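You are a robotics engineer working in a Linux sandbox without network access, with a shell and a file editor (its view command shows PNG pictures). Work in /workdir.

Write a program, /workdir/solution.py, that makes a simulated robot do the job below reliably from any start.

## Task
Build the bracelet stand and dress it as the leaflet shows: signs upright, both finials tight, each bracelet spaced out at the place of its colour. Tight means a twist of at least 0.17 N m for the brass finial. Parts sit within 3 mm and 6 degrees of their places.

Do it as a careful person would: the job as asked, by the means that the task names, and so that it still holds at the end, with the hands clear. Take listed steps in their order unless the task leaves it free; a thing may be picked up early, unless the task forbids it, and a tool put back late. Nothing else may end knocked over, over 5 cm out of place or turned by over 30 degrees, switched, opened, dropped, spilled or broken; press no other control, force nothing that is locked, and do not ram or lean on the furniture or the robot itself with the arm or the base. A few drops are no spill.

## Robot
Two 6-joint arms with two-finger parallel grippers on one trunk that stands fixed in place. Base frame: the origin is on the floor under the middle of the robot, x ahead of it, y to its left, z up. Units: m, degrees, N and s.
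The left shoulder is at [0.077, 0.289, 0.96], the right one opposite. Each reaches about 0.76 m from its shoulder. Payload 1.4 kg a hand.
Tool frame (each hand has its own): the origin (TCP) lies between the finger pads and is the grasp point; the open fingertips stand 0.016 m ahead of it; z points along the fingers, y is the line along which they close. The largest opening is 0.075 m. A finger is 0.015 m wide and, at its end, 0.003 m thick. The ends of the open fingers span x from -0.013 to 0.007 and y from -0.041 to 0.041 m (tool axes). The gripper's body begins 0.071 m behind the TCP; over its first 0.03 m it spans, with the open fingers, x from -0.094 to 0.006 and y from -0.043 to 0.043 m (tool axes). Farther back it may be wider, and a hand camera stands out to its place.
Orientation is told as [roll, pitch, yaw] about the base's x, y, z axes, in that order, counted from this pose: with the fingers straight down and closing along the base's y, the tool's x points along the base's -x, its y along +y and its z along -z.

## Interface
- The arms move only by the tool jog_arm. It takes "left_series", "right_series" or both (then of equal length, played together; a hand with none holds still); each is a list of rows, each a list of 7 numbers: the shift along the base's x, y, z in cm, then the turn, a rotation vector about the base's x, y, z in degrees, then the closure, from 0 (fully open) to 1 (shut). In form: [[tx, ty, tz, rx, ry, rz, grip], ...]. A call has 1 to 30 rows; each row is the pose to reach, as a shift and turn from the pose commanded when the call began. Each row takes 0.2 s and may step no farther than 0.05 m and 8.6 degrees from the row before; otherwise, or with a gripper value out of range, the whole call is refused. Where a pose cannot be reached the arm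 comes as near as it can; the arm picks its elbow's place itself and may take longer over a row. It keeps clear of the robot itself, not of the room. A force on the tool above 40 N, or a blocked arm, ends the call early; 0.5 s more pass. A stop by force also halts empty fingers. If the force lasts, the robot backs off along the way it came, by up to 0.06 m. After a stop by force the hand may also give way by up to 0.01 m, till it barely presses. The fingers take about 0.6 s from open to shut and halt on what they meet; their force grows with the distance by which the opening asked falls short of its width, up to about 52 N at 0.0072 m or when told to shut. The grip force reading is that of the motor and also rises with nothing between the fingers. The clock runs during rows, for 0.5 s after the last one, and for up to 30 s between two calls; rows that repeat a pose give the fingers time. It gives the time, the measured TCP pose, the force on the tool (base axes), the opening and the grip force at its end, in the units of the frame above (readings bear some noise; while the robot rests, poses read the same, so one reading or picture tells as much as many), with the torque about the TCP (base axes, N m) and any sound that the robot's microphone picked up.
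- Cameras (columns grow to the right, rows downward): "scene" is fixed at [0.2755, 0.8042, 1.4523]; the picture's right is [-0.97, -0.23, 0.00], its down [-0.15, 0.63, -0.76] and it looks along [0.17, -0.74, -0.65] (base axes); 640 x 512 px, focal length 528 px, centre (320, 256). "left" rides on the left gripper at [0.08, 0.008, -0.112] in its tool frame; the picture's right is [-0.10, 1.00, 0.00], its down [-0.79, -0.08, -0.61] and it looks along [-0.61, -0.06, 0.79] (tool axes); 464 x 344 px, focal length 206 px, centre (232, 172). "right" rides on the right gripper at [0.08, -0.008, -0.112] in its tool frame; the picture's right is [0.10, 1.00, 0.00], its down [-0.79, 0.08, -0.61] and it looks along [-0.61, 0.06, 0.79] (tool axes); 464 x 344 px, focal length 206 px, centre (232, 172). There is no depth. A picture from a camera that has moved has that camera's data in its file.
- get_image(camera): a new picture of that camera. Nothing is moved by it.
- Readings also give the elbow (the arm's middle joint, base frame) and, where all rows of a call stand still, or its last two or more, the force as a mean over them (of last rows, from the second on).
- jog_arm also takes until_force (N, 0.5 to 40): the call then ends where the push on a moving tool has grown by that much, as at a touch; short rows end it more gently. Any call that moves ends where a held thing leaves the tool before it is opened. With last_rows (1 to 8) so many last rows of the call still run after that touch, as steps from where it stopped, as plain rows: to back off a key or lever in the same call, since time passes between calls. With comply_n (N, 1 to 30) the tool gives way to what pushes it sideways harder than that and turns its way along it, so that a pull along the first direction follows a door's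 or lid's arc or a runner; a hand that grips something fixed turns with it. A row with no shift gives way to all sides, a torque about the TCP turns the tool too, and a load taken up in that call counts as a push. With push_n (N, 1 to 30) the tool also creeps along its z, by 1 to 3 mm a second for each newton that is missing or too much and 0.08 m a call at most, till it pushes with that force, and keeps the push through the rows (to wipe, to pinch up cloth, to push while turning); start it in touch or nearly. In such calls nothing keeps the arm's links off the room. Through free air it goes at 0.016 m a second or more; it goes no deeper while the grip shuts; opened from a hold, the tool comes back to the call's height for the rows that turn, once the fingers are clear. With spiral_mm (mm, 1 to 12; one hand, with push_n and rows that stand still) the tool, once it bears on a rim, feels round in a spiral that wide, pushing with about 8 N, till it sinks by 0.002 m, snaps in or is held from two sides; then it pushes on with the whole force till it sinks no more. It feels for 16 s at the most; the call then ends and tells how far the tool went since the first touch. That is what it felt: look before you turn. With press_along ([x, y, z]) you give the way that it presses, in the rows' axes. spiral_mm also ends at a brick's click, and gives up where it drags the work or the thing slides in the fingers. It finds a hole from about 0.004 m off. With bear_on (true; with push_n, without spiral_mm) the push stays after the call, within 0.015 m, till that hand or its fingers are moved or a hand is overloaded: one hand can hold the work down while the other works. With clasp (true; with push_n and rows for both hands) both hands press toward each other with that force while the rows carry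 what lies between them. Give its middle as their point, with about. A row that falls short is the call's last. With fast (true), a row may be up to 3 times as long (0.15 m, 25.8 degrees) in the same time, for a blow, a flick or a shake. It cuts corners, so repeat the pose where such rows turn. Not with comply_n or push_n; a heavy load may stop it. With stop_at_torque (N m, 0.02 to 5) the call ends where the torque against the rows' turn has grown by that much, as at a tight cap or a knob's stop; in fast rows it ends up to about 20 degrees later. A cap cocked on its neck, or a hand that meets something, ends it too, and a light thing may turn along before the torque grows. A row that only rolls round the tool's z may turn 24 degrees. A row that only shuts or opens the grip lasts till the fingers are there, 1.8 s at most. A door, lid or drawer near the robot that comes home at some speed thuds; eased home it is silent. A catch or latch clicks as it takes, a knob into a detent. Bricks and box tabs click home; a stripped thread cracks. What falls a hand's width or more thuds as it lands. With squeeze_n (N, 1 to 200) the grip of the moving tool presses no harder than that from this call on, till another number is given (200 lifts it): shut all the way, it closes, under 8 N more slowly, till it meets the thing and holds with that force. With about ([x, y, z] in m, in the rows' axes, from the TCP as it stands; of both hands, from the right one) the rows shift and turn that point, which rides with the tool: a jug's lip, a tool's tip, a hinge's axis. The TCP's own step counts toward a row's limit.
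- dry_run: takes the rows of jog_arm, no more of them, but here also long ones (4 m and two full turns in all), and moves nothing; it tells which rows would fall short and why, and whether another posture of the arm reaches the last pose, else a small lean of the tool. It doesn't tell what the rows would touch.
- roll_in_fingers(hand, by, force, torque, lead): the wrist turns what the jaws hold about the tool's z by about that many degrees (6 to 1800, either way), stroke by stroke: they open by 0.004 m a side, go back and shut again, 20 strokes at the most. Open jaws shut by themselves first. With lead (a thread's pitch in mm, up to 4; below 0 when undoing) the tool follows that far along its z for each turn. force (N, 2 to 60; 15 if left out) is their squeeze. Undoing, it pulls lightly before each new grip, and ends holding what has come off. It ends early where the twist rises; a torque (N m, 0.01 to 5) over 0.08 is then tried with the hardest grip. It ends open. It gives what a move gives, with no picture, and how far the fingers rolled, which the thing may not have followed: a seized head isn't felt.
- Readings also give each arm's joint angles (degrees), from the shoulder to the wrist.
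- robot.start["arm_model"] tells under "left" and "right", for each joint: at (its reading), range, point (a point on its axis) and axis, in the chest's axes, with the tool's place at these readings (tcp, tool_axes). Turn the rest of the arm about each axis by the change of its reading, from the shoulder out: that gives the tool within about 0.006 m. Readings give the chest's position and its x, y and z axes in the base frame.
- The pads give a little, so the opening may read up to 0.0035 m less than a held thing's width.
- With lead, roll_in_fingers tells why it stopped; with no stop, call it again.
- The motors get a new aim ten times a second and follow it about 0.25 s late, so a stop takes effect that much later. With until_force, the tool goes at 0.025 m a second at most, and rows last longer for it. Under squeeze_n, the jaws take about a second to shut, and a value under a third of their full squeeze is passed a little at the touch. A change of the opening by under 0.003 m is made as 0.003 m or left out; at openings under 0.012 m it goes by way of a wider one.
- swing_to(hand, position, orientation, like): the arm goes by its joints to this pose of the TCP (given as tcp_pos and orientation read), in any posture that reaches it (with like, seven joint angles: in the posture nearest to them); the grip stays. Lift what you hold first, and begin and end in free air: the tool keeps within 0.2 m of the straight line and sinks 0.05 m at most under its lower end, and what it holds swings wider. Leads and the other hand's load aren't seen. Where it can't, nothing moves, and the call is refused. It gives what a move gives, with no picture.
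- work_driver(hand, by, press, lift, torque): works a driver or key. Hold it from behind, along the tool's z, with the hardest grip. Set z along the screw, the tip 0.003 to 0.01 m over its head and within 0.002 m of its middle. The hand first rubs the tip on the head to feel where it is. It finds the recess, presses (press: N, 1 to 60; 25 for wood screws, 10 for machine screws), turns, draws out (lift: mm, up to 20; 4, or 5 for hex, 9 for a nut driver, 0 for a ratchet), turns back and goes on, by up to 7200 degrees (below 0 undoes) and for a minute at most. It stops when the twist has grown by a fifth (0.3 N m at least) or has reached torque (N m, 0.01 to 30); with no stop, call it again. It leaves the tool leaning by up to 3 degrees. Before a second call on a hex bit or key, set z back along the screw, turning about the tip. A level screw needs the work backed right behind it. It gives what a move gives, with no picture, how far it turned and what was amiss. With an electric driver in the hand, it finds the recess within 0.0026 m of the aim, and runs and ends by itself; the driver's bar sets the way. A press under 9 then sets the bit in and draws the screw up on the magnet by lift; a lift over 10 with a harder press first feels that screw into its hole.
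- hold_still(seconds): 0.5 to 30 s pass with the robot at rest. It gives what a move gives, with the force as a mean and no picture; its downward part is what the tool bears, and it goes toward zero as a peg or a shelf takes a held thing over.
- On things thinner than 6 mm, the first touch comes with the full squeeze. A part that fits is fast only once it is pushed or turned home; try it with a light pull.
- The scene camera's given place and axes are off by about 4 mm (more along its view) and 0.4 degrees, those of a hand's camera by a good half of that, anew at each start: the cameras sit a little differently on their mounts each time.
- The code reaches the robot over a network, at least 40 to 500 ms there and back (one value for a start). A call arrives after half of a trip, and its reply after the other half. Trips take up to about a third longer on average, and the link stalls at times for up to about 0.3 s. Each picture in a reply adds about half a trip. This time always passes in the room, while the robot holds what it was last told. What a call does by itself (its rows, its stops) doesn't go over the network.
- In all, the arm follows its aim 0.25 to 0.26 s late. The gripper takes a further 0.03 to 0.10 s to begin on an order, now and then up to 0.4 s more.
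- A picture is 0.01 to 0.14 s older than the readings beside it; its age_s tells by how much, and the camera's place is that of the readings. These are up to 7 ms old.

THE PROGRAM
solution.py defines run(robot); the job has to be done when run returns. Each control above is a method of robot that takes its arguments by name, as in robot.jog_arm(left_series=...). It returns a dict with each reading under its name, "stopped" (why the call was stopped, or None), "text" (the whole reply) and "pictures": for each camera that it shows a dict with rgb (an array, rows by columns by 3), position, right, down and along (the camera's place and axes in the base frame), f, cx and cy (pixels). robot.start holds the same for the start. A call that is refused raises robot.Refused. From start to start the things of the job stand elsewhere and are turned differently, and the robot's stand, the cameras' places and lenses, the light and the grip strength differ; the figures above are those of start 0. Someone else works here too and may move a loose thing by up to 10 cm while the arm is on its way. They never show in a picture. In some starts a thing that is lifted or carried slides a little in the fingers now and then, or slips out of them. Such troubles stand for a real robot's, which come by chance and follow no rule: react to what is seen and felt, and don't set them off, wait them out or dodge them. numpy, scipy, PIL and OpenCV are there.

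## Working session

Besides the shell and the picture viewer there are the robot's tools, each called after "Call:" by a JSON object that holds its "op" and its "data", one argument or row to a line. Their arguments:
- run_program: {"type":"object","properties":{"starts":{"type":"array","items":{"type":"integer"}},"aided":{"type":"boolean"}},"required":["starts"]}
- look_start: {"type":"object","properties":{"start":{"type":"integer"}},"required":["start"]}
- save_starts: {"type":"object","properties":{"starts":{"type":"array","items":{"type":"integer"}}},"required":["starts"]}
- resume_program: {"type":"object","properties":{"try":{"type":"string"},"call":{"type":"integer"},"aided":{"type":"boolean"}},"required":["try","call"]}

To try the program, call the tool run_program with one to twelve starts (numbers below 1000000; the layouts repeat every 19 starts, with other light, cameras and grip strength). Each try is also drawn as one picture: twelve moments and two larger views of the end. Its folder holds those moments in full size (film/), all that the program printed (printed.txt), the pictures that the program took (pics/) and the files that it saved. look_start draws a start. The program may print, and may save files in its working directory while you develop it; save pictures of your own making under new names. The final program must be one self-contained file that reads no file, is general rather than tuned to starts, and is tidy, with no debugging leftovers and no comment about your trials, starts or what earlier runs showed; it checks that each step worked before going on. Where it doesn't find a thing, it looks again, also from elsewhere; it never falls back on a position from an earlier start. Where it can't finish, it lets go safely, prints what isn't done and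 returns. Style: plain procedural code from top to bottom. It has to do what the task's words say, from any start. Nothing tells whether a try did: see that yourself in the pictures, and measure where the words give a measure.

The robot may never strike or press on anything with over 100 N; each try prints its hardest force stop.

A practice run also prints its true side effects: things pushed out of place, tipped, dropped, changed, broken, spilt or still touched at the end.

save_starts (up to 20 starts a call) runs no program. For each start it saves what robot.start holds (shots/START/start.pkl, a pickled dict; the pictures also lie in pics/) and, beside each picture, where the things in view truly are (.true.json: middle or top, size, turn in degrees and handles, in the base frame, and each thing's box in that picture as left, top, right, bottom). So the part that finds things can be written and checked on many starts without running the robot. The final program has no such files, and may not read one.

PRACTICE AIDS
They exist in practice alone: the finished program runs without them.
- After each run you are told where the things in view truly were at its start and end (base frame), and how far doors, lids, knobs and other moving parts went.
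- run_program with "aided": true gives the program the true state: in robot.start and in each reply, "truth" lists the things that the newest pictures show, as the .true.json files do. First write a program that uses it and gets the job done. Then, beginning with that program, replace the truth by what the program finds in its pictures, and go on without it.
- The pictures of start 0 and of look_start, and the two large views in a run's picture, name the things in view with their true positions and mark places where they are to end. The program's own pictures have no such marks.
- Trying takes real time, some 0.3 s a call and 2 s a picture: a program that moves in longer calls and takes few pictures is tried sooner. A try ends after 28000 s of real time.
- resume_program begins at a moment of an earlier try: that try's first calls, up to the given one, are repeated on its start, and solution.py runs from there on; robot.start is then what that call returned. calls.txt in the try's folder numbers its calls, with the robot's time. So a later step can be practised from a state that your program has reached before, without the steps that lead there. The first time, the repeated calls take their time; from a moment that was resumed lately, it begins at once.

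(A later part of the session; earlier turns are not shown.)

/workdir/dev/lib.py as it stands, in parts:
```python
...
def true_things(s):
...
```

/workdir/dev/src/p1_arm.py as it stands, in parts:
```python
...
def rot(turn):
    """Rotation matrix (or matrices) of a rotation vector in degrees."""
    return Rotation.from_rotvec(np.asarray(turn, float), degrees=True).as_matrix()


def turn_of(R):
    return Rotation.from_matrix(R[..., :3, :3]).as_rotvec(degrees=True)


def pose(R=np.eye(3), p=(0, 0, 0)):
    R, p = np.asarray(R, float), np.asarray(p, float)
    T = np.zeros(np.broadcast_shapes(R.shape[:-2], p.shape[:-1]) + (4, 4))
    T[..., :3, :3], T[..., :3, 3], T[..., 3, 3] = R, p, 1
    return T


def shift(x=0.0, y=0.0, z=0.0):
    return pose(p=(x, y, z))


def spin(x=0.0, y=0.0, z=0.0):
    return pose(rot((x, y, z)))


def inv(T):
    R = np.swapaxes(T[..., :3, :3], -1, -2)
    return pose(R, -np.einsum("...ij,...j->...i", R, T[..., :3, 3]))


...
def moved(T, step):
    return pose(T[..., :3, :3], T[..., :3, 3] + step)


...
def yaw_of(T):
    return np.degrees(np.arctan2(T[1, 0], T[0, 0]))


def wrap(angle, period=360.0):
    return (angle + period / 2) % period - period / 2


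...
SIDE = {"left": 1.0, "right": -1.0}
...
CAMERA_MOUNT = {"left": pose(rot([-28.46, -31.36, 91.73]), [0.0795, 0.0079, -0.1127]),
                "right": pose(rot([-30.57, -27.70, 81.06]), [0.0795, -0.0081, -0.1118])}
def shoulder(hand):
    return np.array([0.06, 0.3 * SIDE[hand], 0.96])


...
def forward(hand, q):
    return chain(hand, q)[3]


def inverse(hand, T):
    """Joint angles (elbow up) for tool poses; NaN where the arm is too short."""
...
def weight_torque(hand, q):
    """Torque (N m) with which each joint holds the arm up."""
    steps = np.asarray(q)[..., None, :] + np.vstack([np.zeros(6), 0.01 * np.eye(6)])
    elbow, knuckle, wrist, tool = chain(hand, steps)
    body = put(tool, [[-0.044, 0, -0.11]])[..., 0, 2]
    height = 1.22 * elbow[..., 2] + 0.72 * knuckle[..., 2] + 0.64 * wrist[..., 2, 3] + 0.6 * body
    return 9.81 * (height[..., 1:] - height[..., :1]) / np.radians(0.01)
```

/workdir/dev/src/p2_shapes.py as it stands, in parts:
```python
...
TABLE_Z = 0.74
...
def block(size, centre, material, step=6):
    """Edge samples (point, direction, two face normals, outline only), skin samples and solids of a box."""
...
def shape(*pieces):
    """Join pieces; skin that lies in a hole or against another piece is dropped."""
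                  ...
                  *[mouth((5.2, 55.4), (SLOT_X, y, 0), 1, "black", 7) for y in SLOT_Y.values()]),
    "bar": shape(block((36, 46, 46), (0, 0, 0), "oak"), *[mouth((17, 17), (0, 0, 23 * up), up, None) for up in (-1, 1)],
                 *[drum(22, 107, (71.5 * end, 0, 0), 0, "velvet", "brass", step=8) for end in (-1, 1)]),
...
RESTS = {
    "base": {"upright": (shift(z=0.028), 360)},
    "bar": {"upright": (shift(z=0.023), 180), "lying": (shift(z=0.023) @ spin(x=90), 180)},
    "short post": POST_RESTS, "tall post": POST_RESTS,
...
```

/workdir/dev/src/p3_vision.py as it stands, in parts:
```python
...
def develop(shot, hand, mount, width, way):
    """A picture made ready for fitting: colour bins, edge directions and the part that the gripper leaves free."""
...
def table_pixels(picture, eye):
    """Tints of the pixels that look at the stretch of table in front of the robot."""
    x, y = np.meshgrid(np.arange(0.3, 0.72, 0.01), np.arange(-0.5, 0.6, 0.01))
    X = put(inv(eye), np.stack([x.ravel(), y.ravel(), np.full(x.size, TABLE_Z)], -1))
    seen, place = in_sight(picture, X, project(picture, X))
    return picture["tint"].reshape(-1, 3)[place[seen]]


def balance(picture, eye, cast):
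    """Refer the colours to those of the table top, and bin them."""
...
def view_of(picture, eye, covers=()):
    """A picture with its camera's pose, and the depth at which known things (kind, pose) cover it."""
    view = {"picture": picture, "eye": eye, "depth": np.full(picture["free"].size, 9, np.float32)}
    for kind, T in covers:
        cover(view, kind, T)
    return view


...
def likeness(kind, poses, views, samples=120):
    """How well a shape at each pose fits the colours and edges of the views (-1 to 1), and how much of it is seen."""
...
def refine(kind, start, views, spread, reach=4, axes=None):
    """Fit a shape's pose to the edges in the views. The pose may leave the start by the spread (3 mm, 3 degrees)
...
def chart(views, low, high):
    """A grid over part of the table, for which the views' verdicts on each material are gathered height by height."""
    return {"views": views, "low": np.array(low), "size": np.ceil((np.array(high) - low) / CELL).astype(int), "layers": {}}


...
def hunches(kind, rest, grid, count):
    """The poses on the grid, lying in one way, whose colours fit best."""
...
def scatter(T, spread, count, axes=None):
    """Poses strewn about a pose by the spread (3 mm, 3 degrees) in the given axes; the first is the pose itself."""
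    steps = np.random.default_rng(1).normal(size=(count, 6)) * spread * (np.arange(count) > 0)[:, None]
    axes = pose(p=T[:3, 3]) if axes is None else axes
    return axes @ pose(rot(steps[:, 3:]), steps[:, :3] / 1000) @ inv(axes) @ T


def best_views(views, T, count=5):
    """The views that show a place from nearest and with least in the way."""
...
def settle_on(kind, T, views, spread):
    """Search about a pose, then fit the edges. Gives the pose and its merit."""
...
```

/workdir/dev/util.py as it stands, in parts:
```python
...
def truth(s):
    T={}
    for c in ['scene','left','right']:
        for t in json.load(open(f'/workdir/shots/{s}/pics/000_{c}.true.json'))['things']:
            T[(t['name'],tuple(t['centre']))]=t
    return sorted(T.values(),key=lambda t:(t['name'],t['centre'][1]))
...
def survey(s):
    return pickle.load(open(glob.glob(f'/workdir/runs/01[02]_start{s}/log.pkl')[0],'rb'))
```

```bash
cd /workdir && cat dev/src/p3_vision.py
```

```text
# ---------------------------------------------------------------- pictures

def colour_table():
    """For each colour bin and material: how much likelier that material is than the background."""
    bins = np.stack(np.meshgrid(*[low + (np.arange(n) + 0.5) * step for low, step, n in COLOUR_BINS], indexing="ij"), -1)
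    bins, model = bins.reshape(-1, 1, 3), np.array(list(MATERIALS.values()))
    spread = np.sqrt(model[:, 3:] ** 2 + (np.array([0.015, 0.02, 0]) * (0.7 - np.minimum(bins[..., 2:], 0))) ** 2)
    likely = np.exp(-0.5 * (((bins - model[:, :3]) / spread) ** 2).sum(-1)) / spread.prod(-1) + 1
    return np.clip(np.log(2 * likely / (likely.mean(1) + likely[:, 0])[:, None]) / 1.5, -1, 1).astype(np.float32)


COLOUR_BINS = [(-1.0, 0.025, 104), (-1.5, 0.03, 84), (-3.0, 0.25, 14)]
COLOUR_TABLE = colour_table()


def project(picture, X):
    return X[..., :2] / np.maximum(X[..., 2:], 1e-3) * picture["f"] + picture["centre"]


def in_sight(picture, X, pixels):
    """Whether points fall on a part of the picture that the gripper leaves free, and their places in it."""
    rows, columns = picture["free"].shape
    u = np.clip(pixels[..., 0] + 0.5, 0, columns - 1).astype(np.int32)
    v = np.clip(pixels[..., 1] + 0.5, 0, rows - 1).astype(np.int32)
    place = v * columns + u
    return picture["free"].ravel()[place] & (X[..., 2] > 0.02), place


def gripper_pieces(width):
    """Corners of convex pieces (tool frame) that cover the fingers and the gripper's body."""
    tip = np.array([[5, 0, 15], [-10, 0, 15], [5, 3, 15], [5, 8, -12], [-26, 0, -8], [5, 0, -30]]) / 1000
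    root = np.array([[5, 8, -12], [5, 24, -50], [5, 0, -60], [5, 14, -70], [-26, 0, -8], [-48, 0, -29], [-92, 0, -48]]) / 1000
    body = np.array([[x, y, z] for x, z in ((7, -64), (7, -95), (-94, -50), (-94, -95)) for y in (-44, 44)]) / 1000
    return [(piece + [0, width / 2, 0]) * [1, side, 1] for piece in (tip, root) for side in (-1, 1)] + [body]


def develop(shot, hand, mount, width, way):
    """A picture made ready for fitting: colour bins, edge directions and the part that the gripper leaves free."""
    seen_from = pose(Rotation.from_matrix(np.array([shot["right"], shot["down"], shot["along"]]).T).as_matrix(), shot["position"])
    smooth = cv2.GaussianBlur(shot["rgb"].astype(np.float32), (0, 0), 0.6)
    picture = {"hand": hand, "q": inverse(hand, seen_from @ inv(CAMERA_MOUNT[hand])), "way": way, "width": width,
               "smooth": smooth, "f": shot["f"], "centre": np.array([shot["cx"], shot["cy"]]) - 0.5}
    free = np.zeros(smooth.shape[:2], np.uint8)
    free[3:-3, 3:-3] = 1
    for piece in gripper_pieces(width):
        outline = cv2.convexHull(np.round(project(picture, put(inv(mount), piece))).astype(np.int32))
        cv2.fillPoly(free, [outline], 0)
        cv2.polylines(free, [outline], True, 0, 5)
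    picture["free"] = free > 0
    shade = np.log(smooth + 12)
    du, dv = cv2.Sobel(shade, cv2.CV_32F, 1, 0) / 8, cv2.Sobel(shade, cv2.CV_32F, 0, 1) / 8
    uu, vv, uv = [cv2.GaussianBlur(product.sum(-1), (0, 0), 1.3) for product in (du * du, dv * dv, du * dv)]
    picture["grain"] = (np.stack([uu - vv, 2 * uv], -1) / (uu + vv + 0.004)[..., None]).reshape(-1, 2)
    picture["tint"] = np.stack([shade[..., 0] - shade[..., 1], shade[..., 2] - shade[..., 1], shade.mean(-1)], -1)
    return picture


def table_pixels(picture, eye):
    """Tints of the pixels that look at the stretch of table in front of the robot."""
    x, y = np.meshgrid(np.arange(0.3, 0.72, 0.01), np.arange(-0.5, 0.6, 0.01))
    X = put(inv(eye), np.stack([x.ravel(), y.ravel(), np.full(x.size, TABLE_Z)], -1))
    seen, place = in_sight(picture, X, project(picture, X))
    return picture["tint"].reshape(-1, 3)[place[seen]]


def balance(picture, eye, cast):
    """Refer the colours to those of the table top, and bin them."""
    tints = table_pixels(picture, eye)
    tints = tints[np.abs(tints[:, :2] - cast[:2]).max(1) < 0.06]
    level = np.percentile(tints[:, 2], 75) if len(tints) > 150 else cast[2]
    picture["tint"] = picture["tint"] - np.float32([cast[0], cast[1], level])
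    index = [np.clip((picture["tint"][..., k] - low) / step, 0, n - 1).astype(np.int32) for k, (low, step, n) in enumerate(COLOUR_BINS)]
    picture["bins"] = np.ravel_multi_index(index, [n for _, _, n in COLOUR_BINS]).ravel()


# ---------------------------------------------------------------- fitting shapes to pictures

def first_hit(eye, ways, frames, halves):
    """How far along each way from the eye it meets each box, in lengths of that way."""
    back = inv(frames)
    start, ways = put(back, [eye]), ways @ np.swapaxes(back[:, :3, :3], 1, 2) + 1e-12
    a, b = (-halves[:, None] - start) / ways, (halves[:, None] - start) / ways
    enter, leave = np.minimum(a, b).max(-1), np.maximum(a, b).min(-1)
    return np.where((enter < leave) & (enter > 0), enter, np.inf)


def view_of(picture, eye, covers=()):
    """A picture with its camera's pose, and the depth at which known things (kind, pose) cover it."""
    view = {"picture": picture, "eye": eye, "depth": np.full(picture["free"].size, 9, np.float32)}
    for kind, T in covers:
        cover(view, kind, T)
    return view


def cover(view, kind, T):
    picture = view["picture"]
    depth = view["depth"].reshape(picture["free"].shape)
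    for frame, half in zip(inv(view["eye"]) @ T @ SHAPES[kind]["frames"], SHAPES[kind]["cores"] + 0.001):
        corners = put(frame, CORNERS * half)
        pixels = np.clip(project(picture, corners), 0, depth.shape[::-1])
        (u0, v0), (u1, v1) = pixels.min(0).astype(int), np.ceil(pixels.max(0)).astype(int)
        if corners[:, 2].max() > 0 and u1 > u0 and v1 > v0:
            flat = (np.stack(np.meshgrid(np.arange(u0, u1, 2), np.arange(v0, v1, 2)), -1) + 0.5 - picture["centre"]) / picture["f"]
            hits = first_hit(np.zeros(3), np.insert(flat.reshape(-1, 2), 2, 1, 1), frame[None], half[None]).reshape(flat.shape[:2])
            depth[v0:v1, u0:u1] = np.minimum(depth[v0:v1, u0:u1], hits.repeat(2, 0).repeat(2, 1)[:v1 - v0, :u1 - u0])


def edges_in_view(view, T, edges):
    """Pixels and normals of edge samples at poses T in the camera, and which are outlines or creases in sight."""
    picture = view["picture"]
    X, turn = put(T, edges[:, :3]), np.swapaxes(T[..., :3, :3], -1, -2)
    eye = inv(T)[..., None, :3, 3]
    sight = unit(edges[:, :3] - eye)
    a, b = (sight * edges[:, 6:9]).sum(-1), (sight * edges[:, 9:12]).sum(-1)
    pixels, along = project(picture, X), edges[:, 3:6] @ turn
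    normal = unit((along[..., :2] * X[..., 2:] - X[..., :2] * along[..., 2:])[..., ::-1] * [1, -1])
    seen, place = in_sight(picture, X, pixels)
    seen &= view["depth"][place] > X[..., 2] - 0.004
    outline = seen & np.where(edges[:, 12] > 0, a * b < 0, (np.minimum(a, b) < -0.1) & ((a * b < 0) | (a == b)))
    crease = seen & ~outline & (edges[:, 12] == 0) & (np.maximum(a, b) < 0)
    return pixels, normal, place, outline, crease


def likeness(kind, poses, views, samples=120):
    """How well a shape at each pose fits the colours and edges of the views (-1 to 1), and how much of it is seen."""
    skin, edges = SHAPES[kind]["skin"][:samples], SHAPES[kind]["edges"][:2 * samples]
    sums = np.zeros((4, len(poses)))
    for view in views:
        picture, cameras = view["picture"], inv(view["eye"]) @ poses
        ahead = np.nonzero(cameras[:, 2, 3] > 0.3 * np.linalg.norm(cameras[:, :3, 3], axis=1))[0]
        for some in np.array_split(ahead, len(ahead) // 1000 + 1):
            T = cameras[some]
            X = put(T, skin[:, :3])
            seen, place = in_sight(picture, X, project(picture, X))
            facing = -(unit(X) * (skin[:, 3:6] @ np.swapaxes(T[:, :3, :3], 1, 2))).sum(-1)
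            near = 1 / np.maximum(np.linalg.norm(T[:, :3, 3], axis=1), 0.3) ** 2
            weight = seen * np.maximum(facing, 0) * (view["depth"][place] > X[..., 2] - 0.004)
            sums[0, some] += near * (weight * COLOUR_TABLE[picture["bins"][place], skin[:, 6].astype(int)]).sum(1)
            sums[1, some] += near * weight.sum(1)
            _, normal, place, outline, _ = edges_in_view(view, T, edges)
            grain = picture["grain"][place]
            agree = grain[..., 0] * (normal[..., 0] ** 2 - normal[..., 1] ** 2) + grain[..., 1] * 2 * normal.prod(-1)
            sums[2, some] += near * (outline * agree).sum(1)
            sums[3, some] += near * outline.sum(1)
    doubt = 0.25 * len(skin)
    return sums[0] / (sums[1] + doubt), sums[2] / (sums[3] + doubt)


def trace(view, kind, T, reach):
    """Look across each visible edge sample for the nearest clear edge in the picture."""
    picture, form = view["picture"], SHAPES[kind]
    edges = form["edges"]
    pixels, normal, _, outline, crease = edges_in_view(view, inv(view["eye"]) @ T, edges)
    seen = np.nonzero(outline | crease & (reach < 4))[0]
    eye = (inv(T) @ view["eye"])[:3, 3]
    seen = seen[(first_hit(eye, edges[seen, :3] - eye, form["frames"], form["cores"]) > 0.995).all(0)]
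    if not len(seen):
        return None
    pixels, normal, steps = pixels[seen], normal[seen], np.arange(-reach - 1, reach + 1.01, 0.5)
    profile = 0
    for aside in (-1.2, 0, 1.2):
        where = (pixels[:, None] + normal[:, None] * steps[:, None] + aside * normal[:, None, ::-1] * [1, -1]).astype(np.float32)
        profile = profile + cv2.remap(picture["smooth"], where[..., 0], where[..., 1], cv2.INTER_LINEAR, borderMode=cv2.BORDER_REPLICATE) / 3
    slope = np.linalg.norm(profile[:, 2:] - profile[:, :-2], axis=-1)
    before, peak, after, steps = slope[:, :-2], slope[:, 1:-1], slope[:, 2:], steps[2:-2]
    strength = peak / (profile[:, 2:-2].mean(-1) + 25) * ((peak >= before) & (peak >= after))
    best = (np.sqrt(strength) * np.exp(-0.5 * (steps / (0.8 * reach)) ** 2)).argmax(1)
    a, b, c, strength = [array[np.arange(len(best)), best] for array in (before, peak, after, strength)]
    offset = steps[best] + 0.5 * np.clip(0.5 * (a - c) / (a - 2 * b + c - 1e-6), -0.5, 0.5)
    return {"points": edges[seen, :3], "pixels": pixels + normal * offset[:, None], "normal": normal, "which": seen,
            "weight": np.clip((strength - 0.04) / 0.2, 0, 1) * np.where(outline[seen], 1, 0.4), "outline": outline[seen]}


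def refine(kind, start, views, spread, reach=4, axes=None):
    """Fit a shape's pose to the edges in the views. The pose may leave the start by the spread (3 mm, 3 degrees)
    in the given axes. Gives the pose, the share of outline found, its number of samples and the fit's information."""
    axes = pose(p=start[:3, 3]) if axes is None else axes
    stiffness = np.diag((np.array(spread, float) * np.repeat([0.001, np.pi / 180], 3)) ** -2.0)
    T, reaches = start, [reach * 0.62 ** k for k in range(8) if reach * 0.62 ** k > 2.2] + [2, 2]
    for reach in reaches:
        traces = [(view, trace(view, kind, T, reach)) for view in views]
        traces = [(view, found) for view, found in traces if found]
        if not traces:
            return start, 0.0, 0, np.zeros((6, 6))
        scale = max(0.35 * reach - 0.1, 0.6)
        for _ in range(3):
            information, pull, misses = np.zeros((6, 6)), np.zeros(6), []
            for view, found in traces:
                camera = inv(view["eye"]) @ axes
                local = put(inv(axes) @ T, found["points"])
                X, normal = put(camera, local), found["normal"]
                miss = ((found["pixels"] - project(view["picture"], X)) * normal).sum(1)
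                slope = np.c_[normal, -(normal * X[:, :2]).sum(1) / X[:, 2]] * view["picture"]["f"] / X[:, 2:] @ camera[:3, :3]
                J = np.c_[slope, np.cross(local, slope)]
                weight = found["weight"] / (1 + (miss / scale) ** 2) ** 2 / (2 * scale) ** 2
                information += J.T @ (J * weight[:, None])
                pull += J.T @ (weight * miss)
                misses.append(((np.abs(miss) < 1) & (found["weight"] > 0.1))[found["outline"]])
            off = inv(axes) @ T @ inv(start) @ axes
            step = np.linalg.solve(information + stiffness, pull - stiffness @ np.r_[off[:3, 3], np.radians(turn_of(off))])
            T = axes @ pose(rot(np.degrees(step[3:])), step[:3]) @ inv(axes) @ T
    hits = np.concatenate(misses)
    return T, hits.sum() / (len(hits) + 3), len(hits), information


# ---------------------------------------------------------------- finding things on the table

CELL = 0.004


def chart(views, low, high):
    """A grid over part of the table, for which the views' verdicts on each material are gathered height by height."""
    return {"views": views, "low": np.array(low), "size": np.ceil((np.array(high) - low) / CELL).astype(int), "layers": {}}


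def layer(grid, level):
    if level not in grid["layers"]:
        x, y = np.meshgrid(*[grid["low"][k] + CELL * np.arange(grid["size"][k]) for k in (0, 1)], indexing="ij")
        points = np.stack([x.ravel(), y.ravel(), np.full(x.size, TABLE_Z + 2 * CELL * level)], -1)
        total, weights = np.zeros((x.size, len(MATERIALS)), np.float32), np.full(x.size, 1, np.float32)
        for view in grid["views"]:
            X = put(inv(view["eye"]), points)
            seen, place = in_sight(view["picture"], X, project(view["picture"], X))
            seen = np.nonzero(seen & (view["depth"][place] > X[:, 2] - 0.01))[0]
            weight = (np.maximum((X[seen] ** 2).sum(1), 0.09) ** -1.5).astype(np.float32) / 3
            total[seen] += weight[:, None] * COLOUR_TABLE[view["picture"]["bins"][place[seen]]]
            weights[seen] += weight
        grid["layers"][level] = (total / weights[:, None]).T.reshape(-1, *x.shape).copy()
    return grid["layers"][level]


def hunches(kind, rest, grid, count):
    """The poses on the grid, lying in one way, whose colours fit best."""
    (resting, period), skin = RESTS[kind][rest], SHAPES[kind]["skin"]
    yaws = np.linspace(0, period, int(np.ceil(period / np.clip(0.35 / SHAPES[kind]["radius"], 5, 15))), endpoint=False)
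    best, best_yaw = np.full(grid["size"], -1.0), np.zeros(grid["size"])
    for yaw in yaws:
        T = spin(z=yaw) @ resting
        shown = skin[skin[:, 3:6] @ T[:3, :3].T @ [-0.5, 0, 0.85] > 0.2][:48]
        score = np.zeros(grid["size"], np.float32)
        for (x, y, z), material in zip(put(T, shown[:, :3]) / CELL, shown[:, 6].astype(int)):
            score += np.roll(layer(grid, round(z / 2))[material], (-round(x), -round(y)), (0, 1)) / len(shown)
        best_yaw[score > best], best = yaw, np.maximum(best, score)
    cells = np.argwhere((best >= cv2.dilate(best, np.ones((3, 3)))) & (best > 0))
    cells = cells[np.argsort(-best[tuple(cells.T)])[:count]]
    places = np.c_[grid["low"] + CELL * cells, np.full(len(cells), TABLE_Z)]
    return pose(rot(best_yaw[tuple(cells.T)][:, None] * AXES[2]), places) @ resting


def scatter(T, spread, count, axes=None):
    """Poses strewn about a pose by the spread (3 mm, 3 degrees) in the given axes; the first is the pose itself."""
    steps = np.random.default_rng(1).normal(size=(count, 6)) * spread * (np.arange(count) > 0)[:, None]
    axes = pose(p=T[:3, 3]) if axes is None else axes
    return axes @ pose(rot(steps[:, 3:]), steps[:, :3] / 1000) @ inv(axes) @ T


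def best_views(views, T, count=5):
    """The views that show a place from nearest and with least in the way."""
    merits = []
    for view in views:
        X = put(inv(view["eye"]), T[:3, 3] + CORNERS * 0.02)
        seen, place = in_sight(view["picture"], X, project(view["picture"], X))
        merits.append((seen & (view["depth"][place] > X[:, 2] - 0.03)).mean() / np.linalg.norm(X[0]) ** 2)
    return [views[k] for k in np.argsort(merits)[::-1][:count] if merits[k] > 0]


def settle_on(kind, T, views, spread):
    """Search about a pose, then fit the edges. Gives the pose and its merit."""
    for part in (1, 0.4):
        poses = scatter(T, part * np.array(spread), 120)
        T = poses[np.argmax(sum(likeness(kind, poses, views, 60)))]
    T, found, _, _ = refine(kind, T, views, np.maximum(spread, 0.3), 3)
    return T, float(found + sum(likeness(kind, T[None], views, 200))[0]) / 3


def find(kind, grid, rests=None, tries=6):
    """Likely poses of a kind of thing on the grid as (merit, rest, pose), the best first."""
    found = []
    for rest in rests or RESTS[kind]:
        poses = hunches(kind, rest, grid, 150)
        scores = sum(likeness(kind, poses, grid["views"], 60))
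        taken = []
        for T in poses[np.argsort(-scores)]:
            if len(taken) < tries and all(gap(T, other)[0] > 0.018 for other in taken):
                taken.append(T)
                turn = np.clip(0.25 / SHAPES[kind]["radius"], 2.5, 10)
                T, merit = settle_on(kind, T, best_views(grid["views"], T), [4, 4, 2 if rest == "upright" else 0, 0, 0, turn])
                found.append((merit, rest, T))
    return sorted(found, key=lambda entry: -entry[0])
```

```bash
cd /workdir && cat dev/util.py dev/lib.py dev/det1.py dev/cal1.py dev/cal2.py dev/ex4.py dev/ex5.py; ls /tmp/*.pkl
```

```text
import json,pickle,numpy as np,cv2,os,glob
from scipy.spatial.transform import Rotation as Rot
np.set_printoptions(precision=4,suppress=True,linewidth=160)
def start(s): return pickle.load(open(f'/workdir/shots/{s}/start.pkl','rb'))
def truth(s):
    T={}
    for c in ['scene','left','right']:
        for t in json.load(open(f'/workdir/shots/{s}/pics/000_{c}.true.json'))['things']:
            T[(t['name'],tuple(t['centre']))]=t
    return sorted(T.values(),key=lambda t:(t['name'],t['centre'][1]))
def ray(p,u,v):
    return np.array(p['along'])+np.array(p['right'])*(u-p['cx'])/p['f']+np.array(p['down'])*(v-p['cy'])/p['f']
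def onz(p,u,v,z):
    d=ray(p,u,v); o=np.array(p['position']); return o+d*(z-o[2])/d[2]
def save(img,name,scale=1,interp=cv2.INTER_CUBIC):
    if scale!=1: img=cv2.resize(img,None,fx=scale,fy=scale,interpolation=interp)
    cv2.imwrite(name,img[...,::-1] if img.ndim==3 else img)
def grid(ims,n):
    ims=list(ims)
    while len(ims)%n: ims.append(np.zeros_like(ims[0]))
    return np.vstack([np.hstack(ims[i:i+n]) for i in range(0,len(ims),n)])
def survey(s):
    return pickle.load(open(glob.glob(f'/workdir/runs/01[02]_start{s}/log.pkl')[0],'rb'))
import sys,time; sys.path.insert(0,'/workdir/dev')
from util import *
for _f in sorted(glob.glob('/workdir/dev/src/p*.py')): exec(compile(open(_f).read(),_f,'exec'))
bare=view_of
def overlay(view,items,k=2,mask=False):
    pic=view['picture']; im=cv2.resize(np.clip(pic['smooth'],0,255).astype(np.uint8),None,fx=k,fy=k,interpolation=cv2.INTER_CUBIC)
    if mask: im[cv2.resize(pic['free'].astype(np.uint8),None,fx=k,fy=k,interpolation=cv2.INTER_NEAREST)==0,0]+=60
    for kind,T in items:
        f=trace(view,kind,T,2)
        if f:
            for u in project(pic,put(inv(view['eye'])@T,f['points'])): cv2.circle(im,tuple(np.int32((u+.5)*k)),max(1,k//3),(0,255,0),-1)
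    return im[::-1,::-1]
def true_things(s):
    out=[]
    for t in truth(s):
        n=t['name']; c=np.array(t['centre']); y=t['yaw']
        if 'base' in n: out.append(('base',pose(rot([0,0,y+90]),[c[0],c[1],.768])))
        elif 'post' in n: out.append((n.split()[0]+' post',pose(rot([0,0,y+90]),[c[0],c[1],.746])))
        elif 'collar' in n: out.append(('collar',pose(rot([0,0,y]),c)))
        elif 'velvet' in n: out.append(('bar',pose(rot([0,0,y]),c)))
        elif 'bracelet' in n: out.append(('bracelet',pose(rot([0,0,y])@rot([0,t['tilt'],0]),c)))
    S=sorted([t['centre'] for t in truth(s) if 'sign' in t['name']])
    if len(S)==3: out+=[(k+' sign',pose(p=c)) for k,c in zip(('red','cream','black'),S)]
    return out
def oldcam(h,p,q,way,tau,mount):
    T=forward(h,q+p[:6]+p[17:23]*way+p[23:29]*tau+p[29:35]*np.tanh(tau/.1)); sh=pose(p=shoulder(h))
    return sh@pose(rot([p[9],p[10],0]),p[6:9]/1000)@inv(sh)@T@pose(rot(p[11:14]),p[14:17]/1000)@mount
def true_views(s):
    CAL=pickle.load(open('/tmp/cal.pkl','rb')); OUT=pickle.load(open('/tmp/sight.pkl','rb')); L,M=survey(s); V=[]
    for h in SIDE:
        o=OUT[s,h]; W=[]
        for x in o['S']:
            p=L[x['i']]; pic=develop(p,h,o['mount'],p['w'],p['way']); W.append(bare(pic,oldcam(h,CAL[s,h],x['q'],x['way'],x['tau'],o['mount'])))
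        t=np.vstack([table_pixels(v['picture'],v['eye']) for v in W]); t=t[t[:,2]>np.percentile(t[:,2],45)]; cast=np.median(t,0)
        for v in W: balance(v['picture'],v['eye'],cast)
        V+=W
    return V
def more_things(s):
    T=true_things(s); d=dict(T)
    T.append(('holder',pose(p=np.r_[(d['short post'][:2,3]+d['tall post'][:2,3])/2,.753]))); T.append(('rack',pose(p=np.r_[d["cream sign"][:2,3],.752])))
    return T
def crop(v,items,at,size=.09,k=6):
    X=put(inv(v['eye']),[at])[0]; u=project(v['picture'],X); r=int(size*206/X[2]); 
    if not in_sight(v['picture'],X,u)[0]: return None
    im=overlay(v,items,k)[::-1,::-1]; return cv2.resize(cv2.getRectSubPix(np.ascontiguousarray(im),(2*r*k,2*r*k),tuple((u+.5)*k)),(460,460),interpolation=cv2.INTER_AREA)[::-1,::-1]
from lib import *
np.set_printoptions(precision=3)
for s in map(int,sys.argv[1:]):
    V=true_views(s); TT=more_things(s); G=chart(V,(.1,-.7),(.95,.8)); print('start',s)
    for kind,rests,n in (('base',['upright'],1),('leaflet',None,1),('bar',['upright'],2),('tall post',['upright'],1),('short post',['upright'],1),('tray',None,2),('red sign',['upright'],1),('black sign',['upright'],1),('bracelet',None,8),('collar',None,2),('finial',['upright'],2)):
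        t=time.time(); F=find(kind,G,rests,n+3); o=''
        for m,r,T in F[:n+2]:
            d=[np.linalg.norm(P[:3,3]-T[:3,3]) for k,P in TT if k==kind]
            o+=' %.2f%s(%d,%d%s)'%(m,r[0],T[0,3]*1000,T[1,3]*1000,' e%.0f'%(1000*min(d)) if d and min(d)<.03 else '')
        print(' ',kind,'%.1fs'%(time.time()-t),o)
        for m,r,T in F[:n]:
            if kind!='tray':
                for v in V: cover(v,kind,T)
from lib import *
P=np.array([[-41.6, 2.0, -23.3], [-26.2, 0.5, -8.1], [-9.7, 0.6, 14.9], [4.8, 0, 15.0], [4.8, 2.9, 15.4], [4.8, 7.8, -11.6], [4.8, 15.1, -29.1], [4.8, 21.2, -43.8]])
E=[]
for sd in(-1,1):
    Q=(P+[0,37.5,0])*[1,sd,1]
    for a,b in zip(Q,Q[1:]):
        n=max(1,int(np.linalg.norm(b-a)/2.5))
        for t in (np.arange(n)+.5)/n: E.append(np.r_[(a+(b-a)*t)/1000,unit(b-a),[.6,0,-.8],[.6,0,-.8],0])
SHAPES['fingers']=dict(edges=np.array(E),frames=np.zeros((0,4,4)),cores=np.zeros((0,3)))
OUT={}
for s in range(15):
    L,M=survey(s); B=dict(true_things(s))['base']
    for h in SIDE:
        V=[]; S=[]
        for p in L:
            if p['cam']==h and p['w']>.07:
                pic=develop(p,h,CAMERA_MOUNT[h],p['w'],p['way']); pic['free'][:]=True; V.append(bare(pic,CAMERA_MOUNT[h]))
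        mount=inv(refine('fingers',np.eye(4),V,[2.5,2.5,2.5,.02,.02,.02],10)[0])@CAMERA_MOUNT[h]
        for i,p in enumerate(L):
            if p['cam']!=h: continue
            pic=develop(p,h,mount,p['w'],p['way']); eye=forward(h,pic['q'])@mount
            T,ql,n,H=refine('base',B,[bare(pic,eye)],[10,10,10,5,5,5],30,axes=eye)
            S.append(dict(i=i,q=pic['q'],way=p['way'],T=inv(eye)@T,H=H,ql=ql,n=n,tau=weight_torque(h,pic['q'])))
        OUT[s,h]=dict(mount=mount,S=S,B=B)
        print(s,h[0],' '.join('%d/%d'%(100*x['ql'],x['n']) for x in S))
pickle.dump(OUT,open('/tmp/sight.pkl','wb'))
from lib import *
np.set_printoptions(precision=2,linewidth=200)
OUT=pickle.load(open('/tmp/sight.pkl','rb'))
def cam(h,p,q,way,tau,mount):
    T=forward(h,q+p[:6]+p[17:23]*way+p[23:29]*tau+p[29:35]*np.tanh(tau/.1)); sh=pose(p=shoulder(h))
    return sh@pose(rot([p[9],p[10],0]),p[6:9]/1000)@inv(sh)@T@pose(rot(p[11:14]),p[14:17]/1000)@mount
sig=np.r_[1.5,1.5,1.5,3,3,4, 5,5,5,.7,.7, .3,.3,.3,.4,.4,.4, [.15]*6, 1e-3,.05,.05,.3,.3,1e-3, 1e-3,1e-3,1e-3,.2,.2,1e-3]
mean=np.zeros(35); mean[10]=-.8; mean[17:23]=-np.array([0.14,0.07,0.02,0.04,0.08,0.09]); mean[23:29]=-np.array([0,.04,.04,.2,0,0]); mean[32:34]=-.2
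R=[]; CAL={}
for (s,h),o in OUT.items():
    S=[x for x in o['S'] if x['ql']>.8 and x['n']>60]
    q,way,tau,T=[np.array([x[k] for x in S]) for k in('q','way','tau','T')]
    W=np.array([np.linalg.cholesky(np.linalg.inv(np.linalg.inv(x['H']+np.eye(6))+np.diag([.0003**2]*3+[np.radians(.06)**2]*3))).T for x in S])
    def res(z,raw=False):
        C=cam(h,mean+z*sig,q,way,tau,o['mount']); D=T@inv(inv(C)@o['B'])
        if raw: return ((C@T)[:,:3,3]-o['B'][:3,3])*1000
        return np.r_[np.einsum('nij,nj->ni',W,np.c_[D[:,:3,3],np.radians(turn_of(D))]).ravel(),z]
    f=least_squares(res,np.zeros(35),loss='soft_l1',f_scale=2); p=mean+f.x*sig; R.append(p); CAL[s,h]=p
    if s<5: print(s,h[0],len(S),'cost %.0f'%f.cost,np.sqrt((res(f.x,True)**2).mean(0)),p[:11])
R=np.array(R); print('mean',R.mean(0)); print('sd  ',R.std(0)); print('L',R[::2,:11].mean(0),'R',R[1::2,:11].mean(0))
pickle.dump(CAL,open('/tmp/cal.pkl','wb'))
import pickle
LOG=[]; MOV=[]
ARM={}
BAND=np.array([0.45,0.7,0.4,0.85,0.6,0.85]); BAND_LOAD=np.array([0,0.09,0.07,0.15,0.15,0])
def tcp(r,h): return pose(Rotation.from_euler('xyz',r[h+'_orientation'],degrees=True).as_matrix()@np.diag([-1.,1,-1]),r[h+'_tcp_pos'])
def run(robot):
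    def note(r):
        for h in SIDE:
            q=inverse(h,tcp(r,h)); a=ARM.setdefault(h,dict(q=q,way=np.zeros(6),cmd=q))
            a['way']=np.where(np.abs(q-a['q'])>0.15,np.sign(q-a['q']),a['way']); a['q']=q; a['w']=r[h+'_width']
    note(robot.start)
    def swing(h,T):
        r=robot.swing_to(hand=h,position=T[:3,3].tolist(),orientation=Rotation.from_matrix(T[:3,:3]@np.diag([-1.,1,-1])).as_euler('xyz',degrees=True).tolist())
        note(r); ARM[h]['cmd']=inverse(h,T)
    def play(h,Q,grip):
        a=ARM[h]; rows=[]; prev=a['cmd']
        for q in Q:
            d,ang=gap(forward(h,prev),forward(h,q)); n=int(max(d/0.045,ang/7.8))+1
            rows+=[prev+(q-prev)*k/n for k in range(1,n+1)]; prev=q
        for i in range(0,len(rows),30):
            T0=forward(h,a['cmd']); T=forward(h,np.array(rows[i:i+30]))
            r=robot.jog_arm(**{h+'_series':np.c_[100*(T[:,:3,3]-T0[:3,3]),turn_of(T@inv(T0)),np.full(len(T),grip)].tolist()})
            a['cmd']=rows[i:i+30][-1]; note(r)
            if r['stopped'] or 'short' in r['text']: print(r['text'][-300:])
    def goq(h,q,grip,relax=True,tag=''):
        a=ARM[h]; q0=a['q'].copy(); d,ang=gap(forward(h,q0),forward(h,q)); n=int(max(d/0.025,ang/4.5))+3
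        band=BAND+BAND_LOAD*np.abs(weight_torque(h,q))
        lead=band*np.where(np.abs(q-q0)>0.06,np.sign(q-q0),0)
        t=np.arange(1,n+1)/n; Q=[q0+(q-q0)*k+lead for k in list(6*t**2-8*t**3+3*t**4)+[1,1]]+([q] if relax else [])
        play(h,Q,grip); MOV.append(dict(h=h,q0=q0,goal=q,q=a['q'].copy(),lead=lead,tag=tag,tau=weight_torque(h,q)))
    def snap(c):
        r=robot.get_image(camera=c); p=r['pictures'][c]; p['cam']=c
        if c in ARM: p.update({k:np.copy(v) for k,v in ARM[c].items()})
        LOG.append(p)
    home={h:moved(downward(55*SIDE[h],10),[0.17,0.5*SIDE[h],1.05]) for h in SIDE}
    for h in SIDE: swing(h,moved(downward(0,5),[0.24,0.5*SIDE[h],1.01]))
    for h in SIDE: goq(h,inverse(h,home[h]),0)
    snap('scene')
    for h,s in SIDE.items():
        for i,(x,y,z,head,tilt,lean) in enumerate([(.25,.52,1.0,0,2,0),(.25,.28,1.0,0,2,0),(.25,.05,1.0,0,4,0),(.42,.07,1.03,0,22,0),(.42,.32,1.03,0,15,0),(.42,.55,1.03,0,20,0),(.56,.42,1.04,-15,38,0),
                  (.52,.2,1.03,-75,25,-20),(.4,.2,1.03,-90,25,-10),(.3,.15,1.03,-50,20,0),(.36,.0,1.03,20,25,20),(.3,.12,1.06,0,35,0),(.45,.3,1.03,70,10,20)]):
            q=inverse(h,moved(downward(head*s,tilt,lean*s),[x,y*s,z]))
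            if not ((q>JOINT_RANGE[:,0]+2)&(q<JOINT_RANGE[:,1]-2)).all(): print('no',h,i); continue
            g=0 if i in(3,4) else 1
            goq(h,q,g,relax=i%3>0); snap(h)
            if i==4:
                for k in range(1): goq(h,q,1,tag='fix')
                snap(h)
            if i in (3,9):
                for k in range(2): goq(h,q,g,tag='fix',relax=i%2>0)
        goq(h,inverse(h,home[h]),0)
    pickle.dump((LOG,MOV),open('log.pkl','wb'))
import pickle
LOG=[]; MOV=[]
ARM={}
BAND=np.array([0.5,0.75,0.75,0.9,0.7,0.95]); BAND_LOAD=np.array([0,0.09,0.07,0.15,0.15,0])
def tcp(r,h): return pose(Rotation.from_euler('xyz',r[h+'_orientation'],degrees=True).as_matrix()@np.diag([-1.,1,-1]),r[h+'_tcp_pos'])
def run(robot):
    def note(r):
        for h in SIDE:
            q=inverse(h,tcp(r,h)); a=ARM.setdefault(h,dict(q=q,way=np.zeros(6),cmd=q))
            a['way']=np.where(np.abs(q-a['q'])>0.15,np.sign(q-a['q']),a['way']); a['q']=q; a['w']=r[h+'_width']
    note(robot.start)
    def swing(h,T):
        r=robot.swing_to(hand=h,position=T[:3,3].tolist(),orientation=Rotation.from_matrix(T[:3,:3]@np.diag([-1.,1,-1])).as_euler('xyz',degrees=True).tolist())
        note(r); ARM[h]['cmd']=inverse(h,T)
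    def play(h,Q,grip):
        a=ARM[h]; rows=[]; prev=a['cmd']
        for q in Q:
            d,ang=gap(forward(h,prev),forward(h,q)); n=int(max(d/0.045,ang/7.8))+1
            rows+=[prev+(q-prev)*k/n for k in range(1,n+1)]; prev=q
        for i in range(0,len(rows),30):
            T0=forward(h,a['cmd']); T=forward(h,np.array(rows[i:i+30]))
            r=robot.jog_arm(**{h+'_series':np.c_[100*(T[:,:3,3]-T0[:3,3]),turn_of(T@inv(T0)),np.full(len(T),grip)].tolist()})
            a['cmd']=rows[i:i+30][-1]; note(r)
            if r['stopped'] or 'short' in r['text']: print(r['text'][-300:])
    def goq(h,q,grip,relax=True,tag=''):
        a=ARM[h]; q0=a['q'].copy(); d,ang=gap(forward(h,q0),forward(h,q)); n=int(max(d/0.04,ang/7))+1
        band=BAND+BAND_LOAD*np.abs(weight_torque(h,q))
        lead=band*np.where(np.abs(q-q0)>0.06,np.sign(q-q0),0)
        Q=[q0+(q-q0)*k/n+lead for k in list(range(1,n+1))+[n,n,n]]+([q] if relax else [])
        play(h,Q,grip); MOV.append(dict(h=h,q0=q0,goal=q,q=a['q'].copy(),lead=lead,tag=tag,tau=weight_torque(h,q)))
    def snap(c):
        r=robot.get_image(camera=c); p=r['pictures'][c]; p['cam']=c
        if c in ARM: p.update({k:np.copy(v) for k,v in ARM[c].items()})
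        LOG.append(p)
    h='left'; R=[]
    swing('right',moved(downward(0,5),[0.24,-0.5,1.01]))
    T=moved(downward(0,15),[0.42,0.3,0.97]); swing(h,T); q0=inverse(h,T)
    seq=[0]+list(np.arange(0.5,3.01,.1))+list(np.arange(2,-1.5,-.1))+list(np.arange(0,5,.3))+list(np.arange(3,-3,-.6))
    for d in seq:
        play(h,[q0+d*np.array([.5,1,1,1,.7,1])]*2,0); R.append((ARM[h]['cmd']-q0,ARM[h]['q']-q0))
    pickle.dump(R,open('log.pkl','wb'))
    for p in ([.35,-.024,.9],[.35,-.024,.775],[.40,-.024,.775],[.44,-.024,.775],[.48,-.024,.775],[.46,-.024,.775],[.44,-.024,.9]):
        goq(h,inverse(h,moved(downward(-30,10),p)),1)
/tmp/HH.pkl
/tmp/Hs.pkl
/tmp/cal.pkl
/tmp/res.pkl
/tmp/sight.pkl
```

View /workdir/start0/pics/000_scene.png

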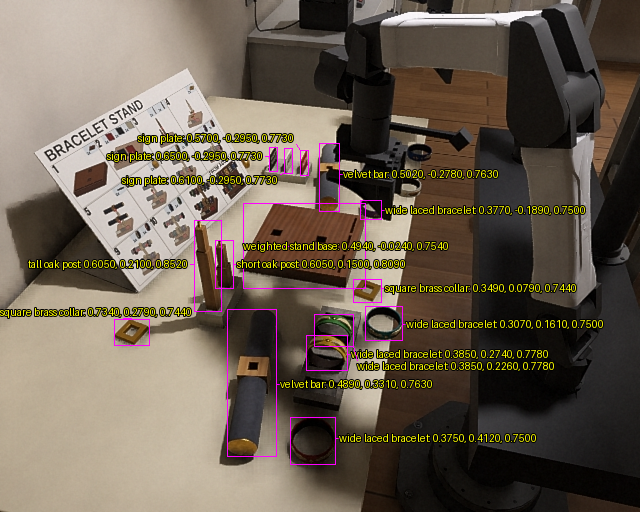

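```bash
cd /workdir/dev && cat > lay.py <<'E'
from lib import *
for s in range(19):
    o=''
    for t in truth(s):
        n=t['name']; c=np.array(t['centre']); d=min(np.linalg.norm((c-shoulder(h))[:2]) for h in SIDE)
        if 'base' in n: o=' base(%d,%d,%d)'%(c[0]*1e3,c[1]*1e3,wrap(t['yaw']+90))+o
        if 'collar' in n: o+=' col(%d,%d d%d)'%(c[0]*1e3,c[1]*1e3,d*1e3)
        if 'velvet' in n: o+=' bar(%d,%d,%d d%d)'%(c[0]*1e3,c[1]*1e3,wrap(t['yaw'],180),d*1e3)
        if 'short' in n: o+=' post(%d,%d)'%(c[0]*1e3,c[1]*1e3)
        if 'bracelet' in n and d>.55: o+=' ring(%d,%d,z%d d%d)'%(c[0]*1e3,c[1]*1e3,c[2]*1e3,d*1e3)
    print(s,o)
E
python lay.py
```

```text
0  base(494,-24,0) post(605,150) col(349,79 d363) col(734,279 d674) bar(502,-278,-79 d442) bar(489,331,-79 d430)
1  base(469,-25,170) post(505,200) col(582,150 d543) col(563,307 d503) bar(390,-308,-90 d330) bar(401,306,-90 d341)
2  base(457,-31,173) post(505,200) col(694,235 d637) col(547,467 d514) bar(402,-306,-90 d342) bar(627,359,9 d570)
3  base(553,125,90) post(605,350) col(652,275 d592) col(724,613 d734) bar(492,-127,89 d465) bar(424,280,0 d364)
4  base(470,49,-90) post(505,250) col(689,288 d629) col(602,448 d561) bar(361,-432,15 d328) bar(420,368,73 d366)
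5  base(410,49,-148) post(505,250) col(435,439 d399) col(649,455 d609) bar(399,-253,-88 d342) bar(367,341,-87 d309)
6  base(547,94,-93) post(555,300) col(651,461 d612) col(493,637 d548) bar(445,-198,87 d398) bar(471,376,-86 d417)
7  base(466,-29,-2) post(505,200) col(447,148 d415) col(354,451 d330) bar(488,-464,89 d458) bar(600,371,77 d544)
8  base(493,34,179) post(555,250) col(655,244 d597) col(521,557 d527) bar(458,-223,86 d405) bar(456,333,-90 d397)
9  base(321,6,66) post(455,200) col(345,211 d298) col(538,313 d478) bar(540,-187,-89 d493) bar(371,417,71 d332)
10  base(475,-50,0) post(555,150) col(472,117 d450) col(443,450 d411) bar(455,-321,83 d395) bar(649,14,81 d654)
11  base(418,103,176) post(555,300) col(691,242 d633) col(464,305 d404) bar(457,-215,89 d405) bar(574,528,79 d562)
12  base(446,121,-88) post(605,300) col(756,316 d696) col(630,508 d606) bar(483,-177,87 d440) bar(553,404,88 d503)
13  base(398,117,-166) post(555,300) col(482,308 d422) col(725,489 d691) bar(444,-348,-73 d386) bar(643,275,83 d583)
14  base(462,-28,-3) post(505,200) col(527,123 d499) col(617,362 d560) bar(382,-334,89 d323) bar(414,377,88 d362)
15  base(379,55,173) post(505,250) col(595,199 d544) col(631,423 d584) bar(413,-214,85 d363) bar(400,379,-83 d349)
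16  base(444,105,-1) post(555,300) col(425,263 d366) col(676,394 d623) bar(599,-370,-86 d543) bar(631,44,-89 d625)
17  base(477,57,-76) post(605,250) col(670,40 d663) col(552,323 d492) bar(510,-279,-84 d450) bar(484,409,89 d437)
18  base(386,60,75) post(555,250) col(663,233 d606) col(698,395 d645) bar(423,-312,-85 d363) bar(463,364,88 d408)
```

```bash
cd /workdir/dev && python - <<'E'
import re
p='src/p2_shapes.py'; s=open(p).read()
s=s.replace('''    "bar": shape(block((36''','''    "slab": shape(block((206, 206, 28), (0, 0, -14), "walnut", 8)),
    "bar": shape(block((36''')
s=s.replace('''    "base": {"upright": (shift(z=0.028), 360)},''','''    "base": {"upright": (shift(z=0.028), 360)},
    "slab": {"upright": (shift(z=0.028), 90)},''')
open(p,'w').write(s)
E
cat > src/p4_calib.py <<'E'


# ---------------------------------------------------------------- where the hands truly are

# An arm's errors, as mean and spread: joint zeros, shift and tilt of its mount, turn and shift of its camera,
# then backlash, flex and play of the joints (degrees and mm).
ERROR_MEAN = np.r_[0, 0.37, 0.29, -0.3, 0, 0, 0, 0, 0, 0, -0.97, [0] * 6,
                   -0.12, -0.02, 0, -0.01, -0.05, -0.05, 0, -0.04, -0.05, -0.18, 0, 0, 0, 0, 0, -0.14, -0.19, 0]
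ERROR_SPREAD = np.r_[0.6, 0.6, 0.6, 2.5, 2, 3, 8, 5, 2.5, 0.3, 0.35, [0.3] * 3, [0.4] * 3,
                     [0.07] * 6, 0, 0.03, 0.03, 0.2, 0.2, 0, 0, 0, 0, 0.15, 0.15, 0]
ARMS = {hand: {} for hand in SIDE}


def true_tool(hand, q, way=0.0, errors=None):
    """The pose of the tool at these joint readings, after the joints last moved this way."""
    errors = ARMS[hand]["errors"] if errors is None else errors
    torque = weight_torque(hand, q)
    T = forward(hand, q + errors[:6] + errors[17:23] * way + errors[23:29] * torque + errors[29:35] * np.tanh(10 * torque))
    root = pose(p=shoulder(hand))
    return root @ pose(rot([errors[9], errors[10], 0]), errors[6:9] / 1000) @ inv(root) @ T


def joints_for(hand, T, way=0.0, rounds=2):
    """The joint readings at which the tool truly has this pose; NaN where there are none."""
    errors, root = ARMS[hand]["errors"], pose(p=shoulder(hand))
    ideal = inverse(hand, root @ inv(pose(rot([errors[9], errors[10], 0]), errors[6:9] / 1000)) @ inv(root) @ T)
    q = ideal - errors[:6] - errors[17:23] * way
    if rounds:
        torque = weight_torque(hand, q)
        q = q - errors[23:29] * torque - errors[29:35] * np.tanh(10 * torque)
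    return q


def camera_on(hand, errors=None):
    errors = ARMS[hand]["errors"] if errors is None else errors
    return pose(rot(errors[11:14]), errors[14:17] / 1000) @ ARMS[hand]["mount"]


def eye_of(picture):
    return true_tool(picture["hand"], picture["q"], picture["way"]) @ camera_on(picture["hand"])


def fit_mount(hand, pictures):
    """Find the camera's place on the gripper from pictures of the open fingers."""
    views = [view_of({**picture, "free": np.ones_like(picture["free"])}, CAMERA_MOUNT[hand]) for picture in pictures]
    ARMS[hand]["mount"] = inv(refine("fingers", np.eye(4), views, [2.5, 2.5, 2.5, 0.02, 0.02, 0.02], 10)[0]) @ CAMERA_MOUNT[hand]


def fit_cast(hand, pictures):
    """Find the colour that this camera gives to the table top."""
    tints = np.vstack([table_pixels(picture, eye_of(picture)) for picture in pictures])
    ARMS[hand]["cast"] = np.median(tints[tints[:, 2] > np.percentile(tints[:, 2], 45)], 0)
    for picture in pictures:
        balance(picture, eye_of(picture), ARMS[hand]["cast"])


def sighting(picture, kind, T, doubt):
    """The base's pose in the camera by one picture alone, or None if that isn't clear."""
    view = view_of(picture, eye_of(picture))
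    for part in (doubt, 0.4 * doubt):
        poses = scatter(T, part * np.array([5, 5, 5, 2, 2, 2]), 200, view["eye"])
        T = poses[np.argmax(sum(likeness(kind, poses, [view])))]
    T, share, count, information = refine(kind, T, [view], [10, 10, 10, 5, 5, 5], 6 + 10 * doubt, view["eye"])
    if share < (0.8 if kind == "base" else 0.6) or count < 60:
        return None
    noise = np.diag(np.repeat([0.0003, np.radians(0.06)], 3) ** 2) * (1 if kind == "base" else 25)
    weight = np.linalg.cholesky(np.linalg.inv(np.linalg.inv(information + np.eye(6)) + noise)).T
    return picture["q"], picture["way"], inv(view["eye"]) @ T, weight


def fit_errors(sightings, base):
    """Fit the arms' errors and the base's pose to the sightings of each hand. Gives the pose and each one's misfit."""
    stacks = {hand: [np.array(part) for part in zip(*found)] for hand, found in sightings.items()}
    errors_in = lambda z: dict(zip(stacks, ERROR_MEAN + ERROR_SPREAD * z[3:].reshape(len(stacks), -1)))
    base_in = lambda z: moved(base @ spin(z=z[2]), [z[0] / 1000, z[1] / 1000, 0])

    def misfits(z):
        rows = []
        for hand, errors in errors_in(z).items():
            q, way, seen, weight = stacks[hand]
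            off = seen @ inv(base_in(z)) @ true_tool(hand, q, way, errors) @ camera_on(hand, errors)
            rows.append(np.einsum("nij,nj->ni", weight, np.c_[off[:, :3, 3], np.radians(turn_of(off))]))
        return np.vstack(rows)

    def eased(z):
        rows = misfits(z)
        return np.r_[(rows / (1 + (rows ** 2).sum(1, keepdims=True) / 25) ** 0.35).ravel(), z[3:]]

    z = least_squares(eased, np.zeros(3 + len(stacks) * len(ERROR_MEAN)), ftol=1e-3, max_nfev=30).x
    for hand, errors in errors_in(z).items():
        ARMS[hand]["errors"] = errors
    return base_in(z), np.linalg.norm(misfits(z), axis=1)


def calibrate(pictures):
    """Learn both arms' errors from pictures of the base. Gives the base's pose, or None if they don't agree on one."""
    rough = {}
    for hand in SIDE:
        own = [picture for picture in pictures if picture["hand"] == hand]
        ARMS[hand]["errors"] = ERROR_MEAN
        fit_cast(hand, own)
        views = [view_of(picture, eye_of(picture)) for picture in own]
        poses = hunches("slab", "upright", chart(views, (0.1, -0.5), (0.85, 0.55)), 20)
        if not len(poses):
            return None
        base = poses[np.argmax(sum(likeness("slab", poses, views)))]
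        for doubt in (1, 0.4):
            rough[hand] = [found for picture in own if (found := sighting(picture, "slab", base, doubt))]
            if not rough[hand]:
                return None
            base = fit_errors({hand: rough[hand]}, base)[0]
        views = best_views([view_of(picture, eye_of(picture)) for picture in own], base, 8)
        base = max((settle_on("base", base @ spin(z=yaw), views, [2, 2, 0, 0, 0, 1]) for yaw in (0, 90, 180, 270)), key=lambda fit: fit[1])[0]
        rough[hand] = [found for picture in own if (found := sighting(picture, "base", base, 0.15))]
        if len(rough[hand]) < 4:
            return None
    base, misfits = fit_errors(rough, pose(rot([0, 0, yaw_of(base)]), np.r_[base[:2, 3], TABLE_Z + 0.028]))
    return base if (misfits < 6).mean() > 0.75 else None
E
cat >> lib.py <<'E'
def load_survey(s):
    L,M=survey(s); P=[]
    for h in SIDE:
        fit_mount(h,[develop(p,h,CAMERA_MOUNT[h],p['w'],p['way']) for p in L if p['cam']==h and p['w']>.07])
        P+=[develop(p,h,ARMS[h]['mount'],p['w'],p['way']) for p in L if p['cam']==h]
    return P
E
cat > cal3.py <<'E'
from lib import *
np.set_printoptions(precision=1,linewidth=200)
_f=fit_errors
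def fit_errors(S,b):
    r=_f(S,b); print('   ',[len(v) for v in S.values()],'%.1f/%.1f'%(np.median(r[1]),r[1].max()),end=''); return r
C={}
for s in map(int,sys.argv[1:]):
    t=time.time(); P=load_survey(s); B=calibrate(P); T=dict(true_things(s))['base']
    print('\n',s,'%.0fs'%(time.time()-t),None if B is None else ((B-T)[:3,3]*1000,'%.2f'%wrap(yaw_of(B)-yaw_of(T))))
    if B is not None: pickle.dump((B,{h:dict(ARMS[h]) for h in SIDE}),open(f'/tmp/c{s}.pkl','wb'))
E
export OMP_NUM_THREADS=1 OPENBLAS_NUM_THREADS=1; (python cal3.py 0 1 2 3 4 5 6 7 > /tmp/a.txt 2>&1 & python cal3.py 8 9 10 11 12 13 14 > /tmp/b.txt 2>&1; wait); cat /tmp/a.txt /tmp/b.txt
```

```text
 0 7s (array([-1.6,  0. ,  0. ]), '-0.55')

 1 7s (array([ 4.5, -3.5,  0. ]), '-0.08')

 2 7s (array([-3.1, -0.9,  0. ]), '-0.55')

 3 5s (array([ 4.9, -2.7,  0. ]), '-0.04')

 4 5s (array([-3.4, -0.1,  0. ]), '0.45')

 5 1s None

 6 4s None

 7 5s (array([ 4.8, -7. ,  0. ]), '-0.16')

 8 6s (array([5. , 1.9, 0. ]), '0.84')

 9 5s (array([-1. ,  3.3,  0. ]), '0.33')

 10 6s (array([ 7.2, -6.6,  0. ]), '-0.45')

 11 6s (array([-9.6,  2.6,  0. ]), '0.29')

 12 5s (array([-0.1,  1.9,  0. ]), '-0.36')

 13 5s (array([1.6, 1.1, 0. ]), '0.42')

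 14 3s None
```

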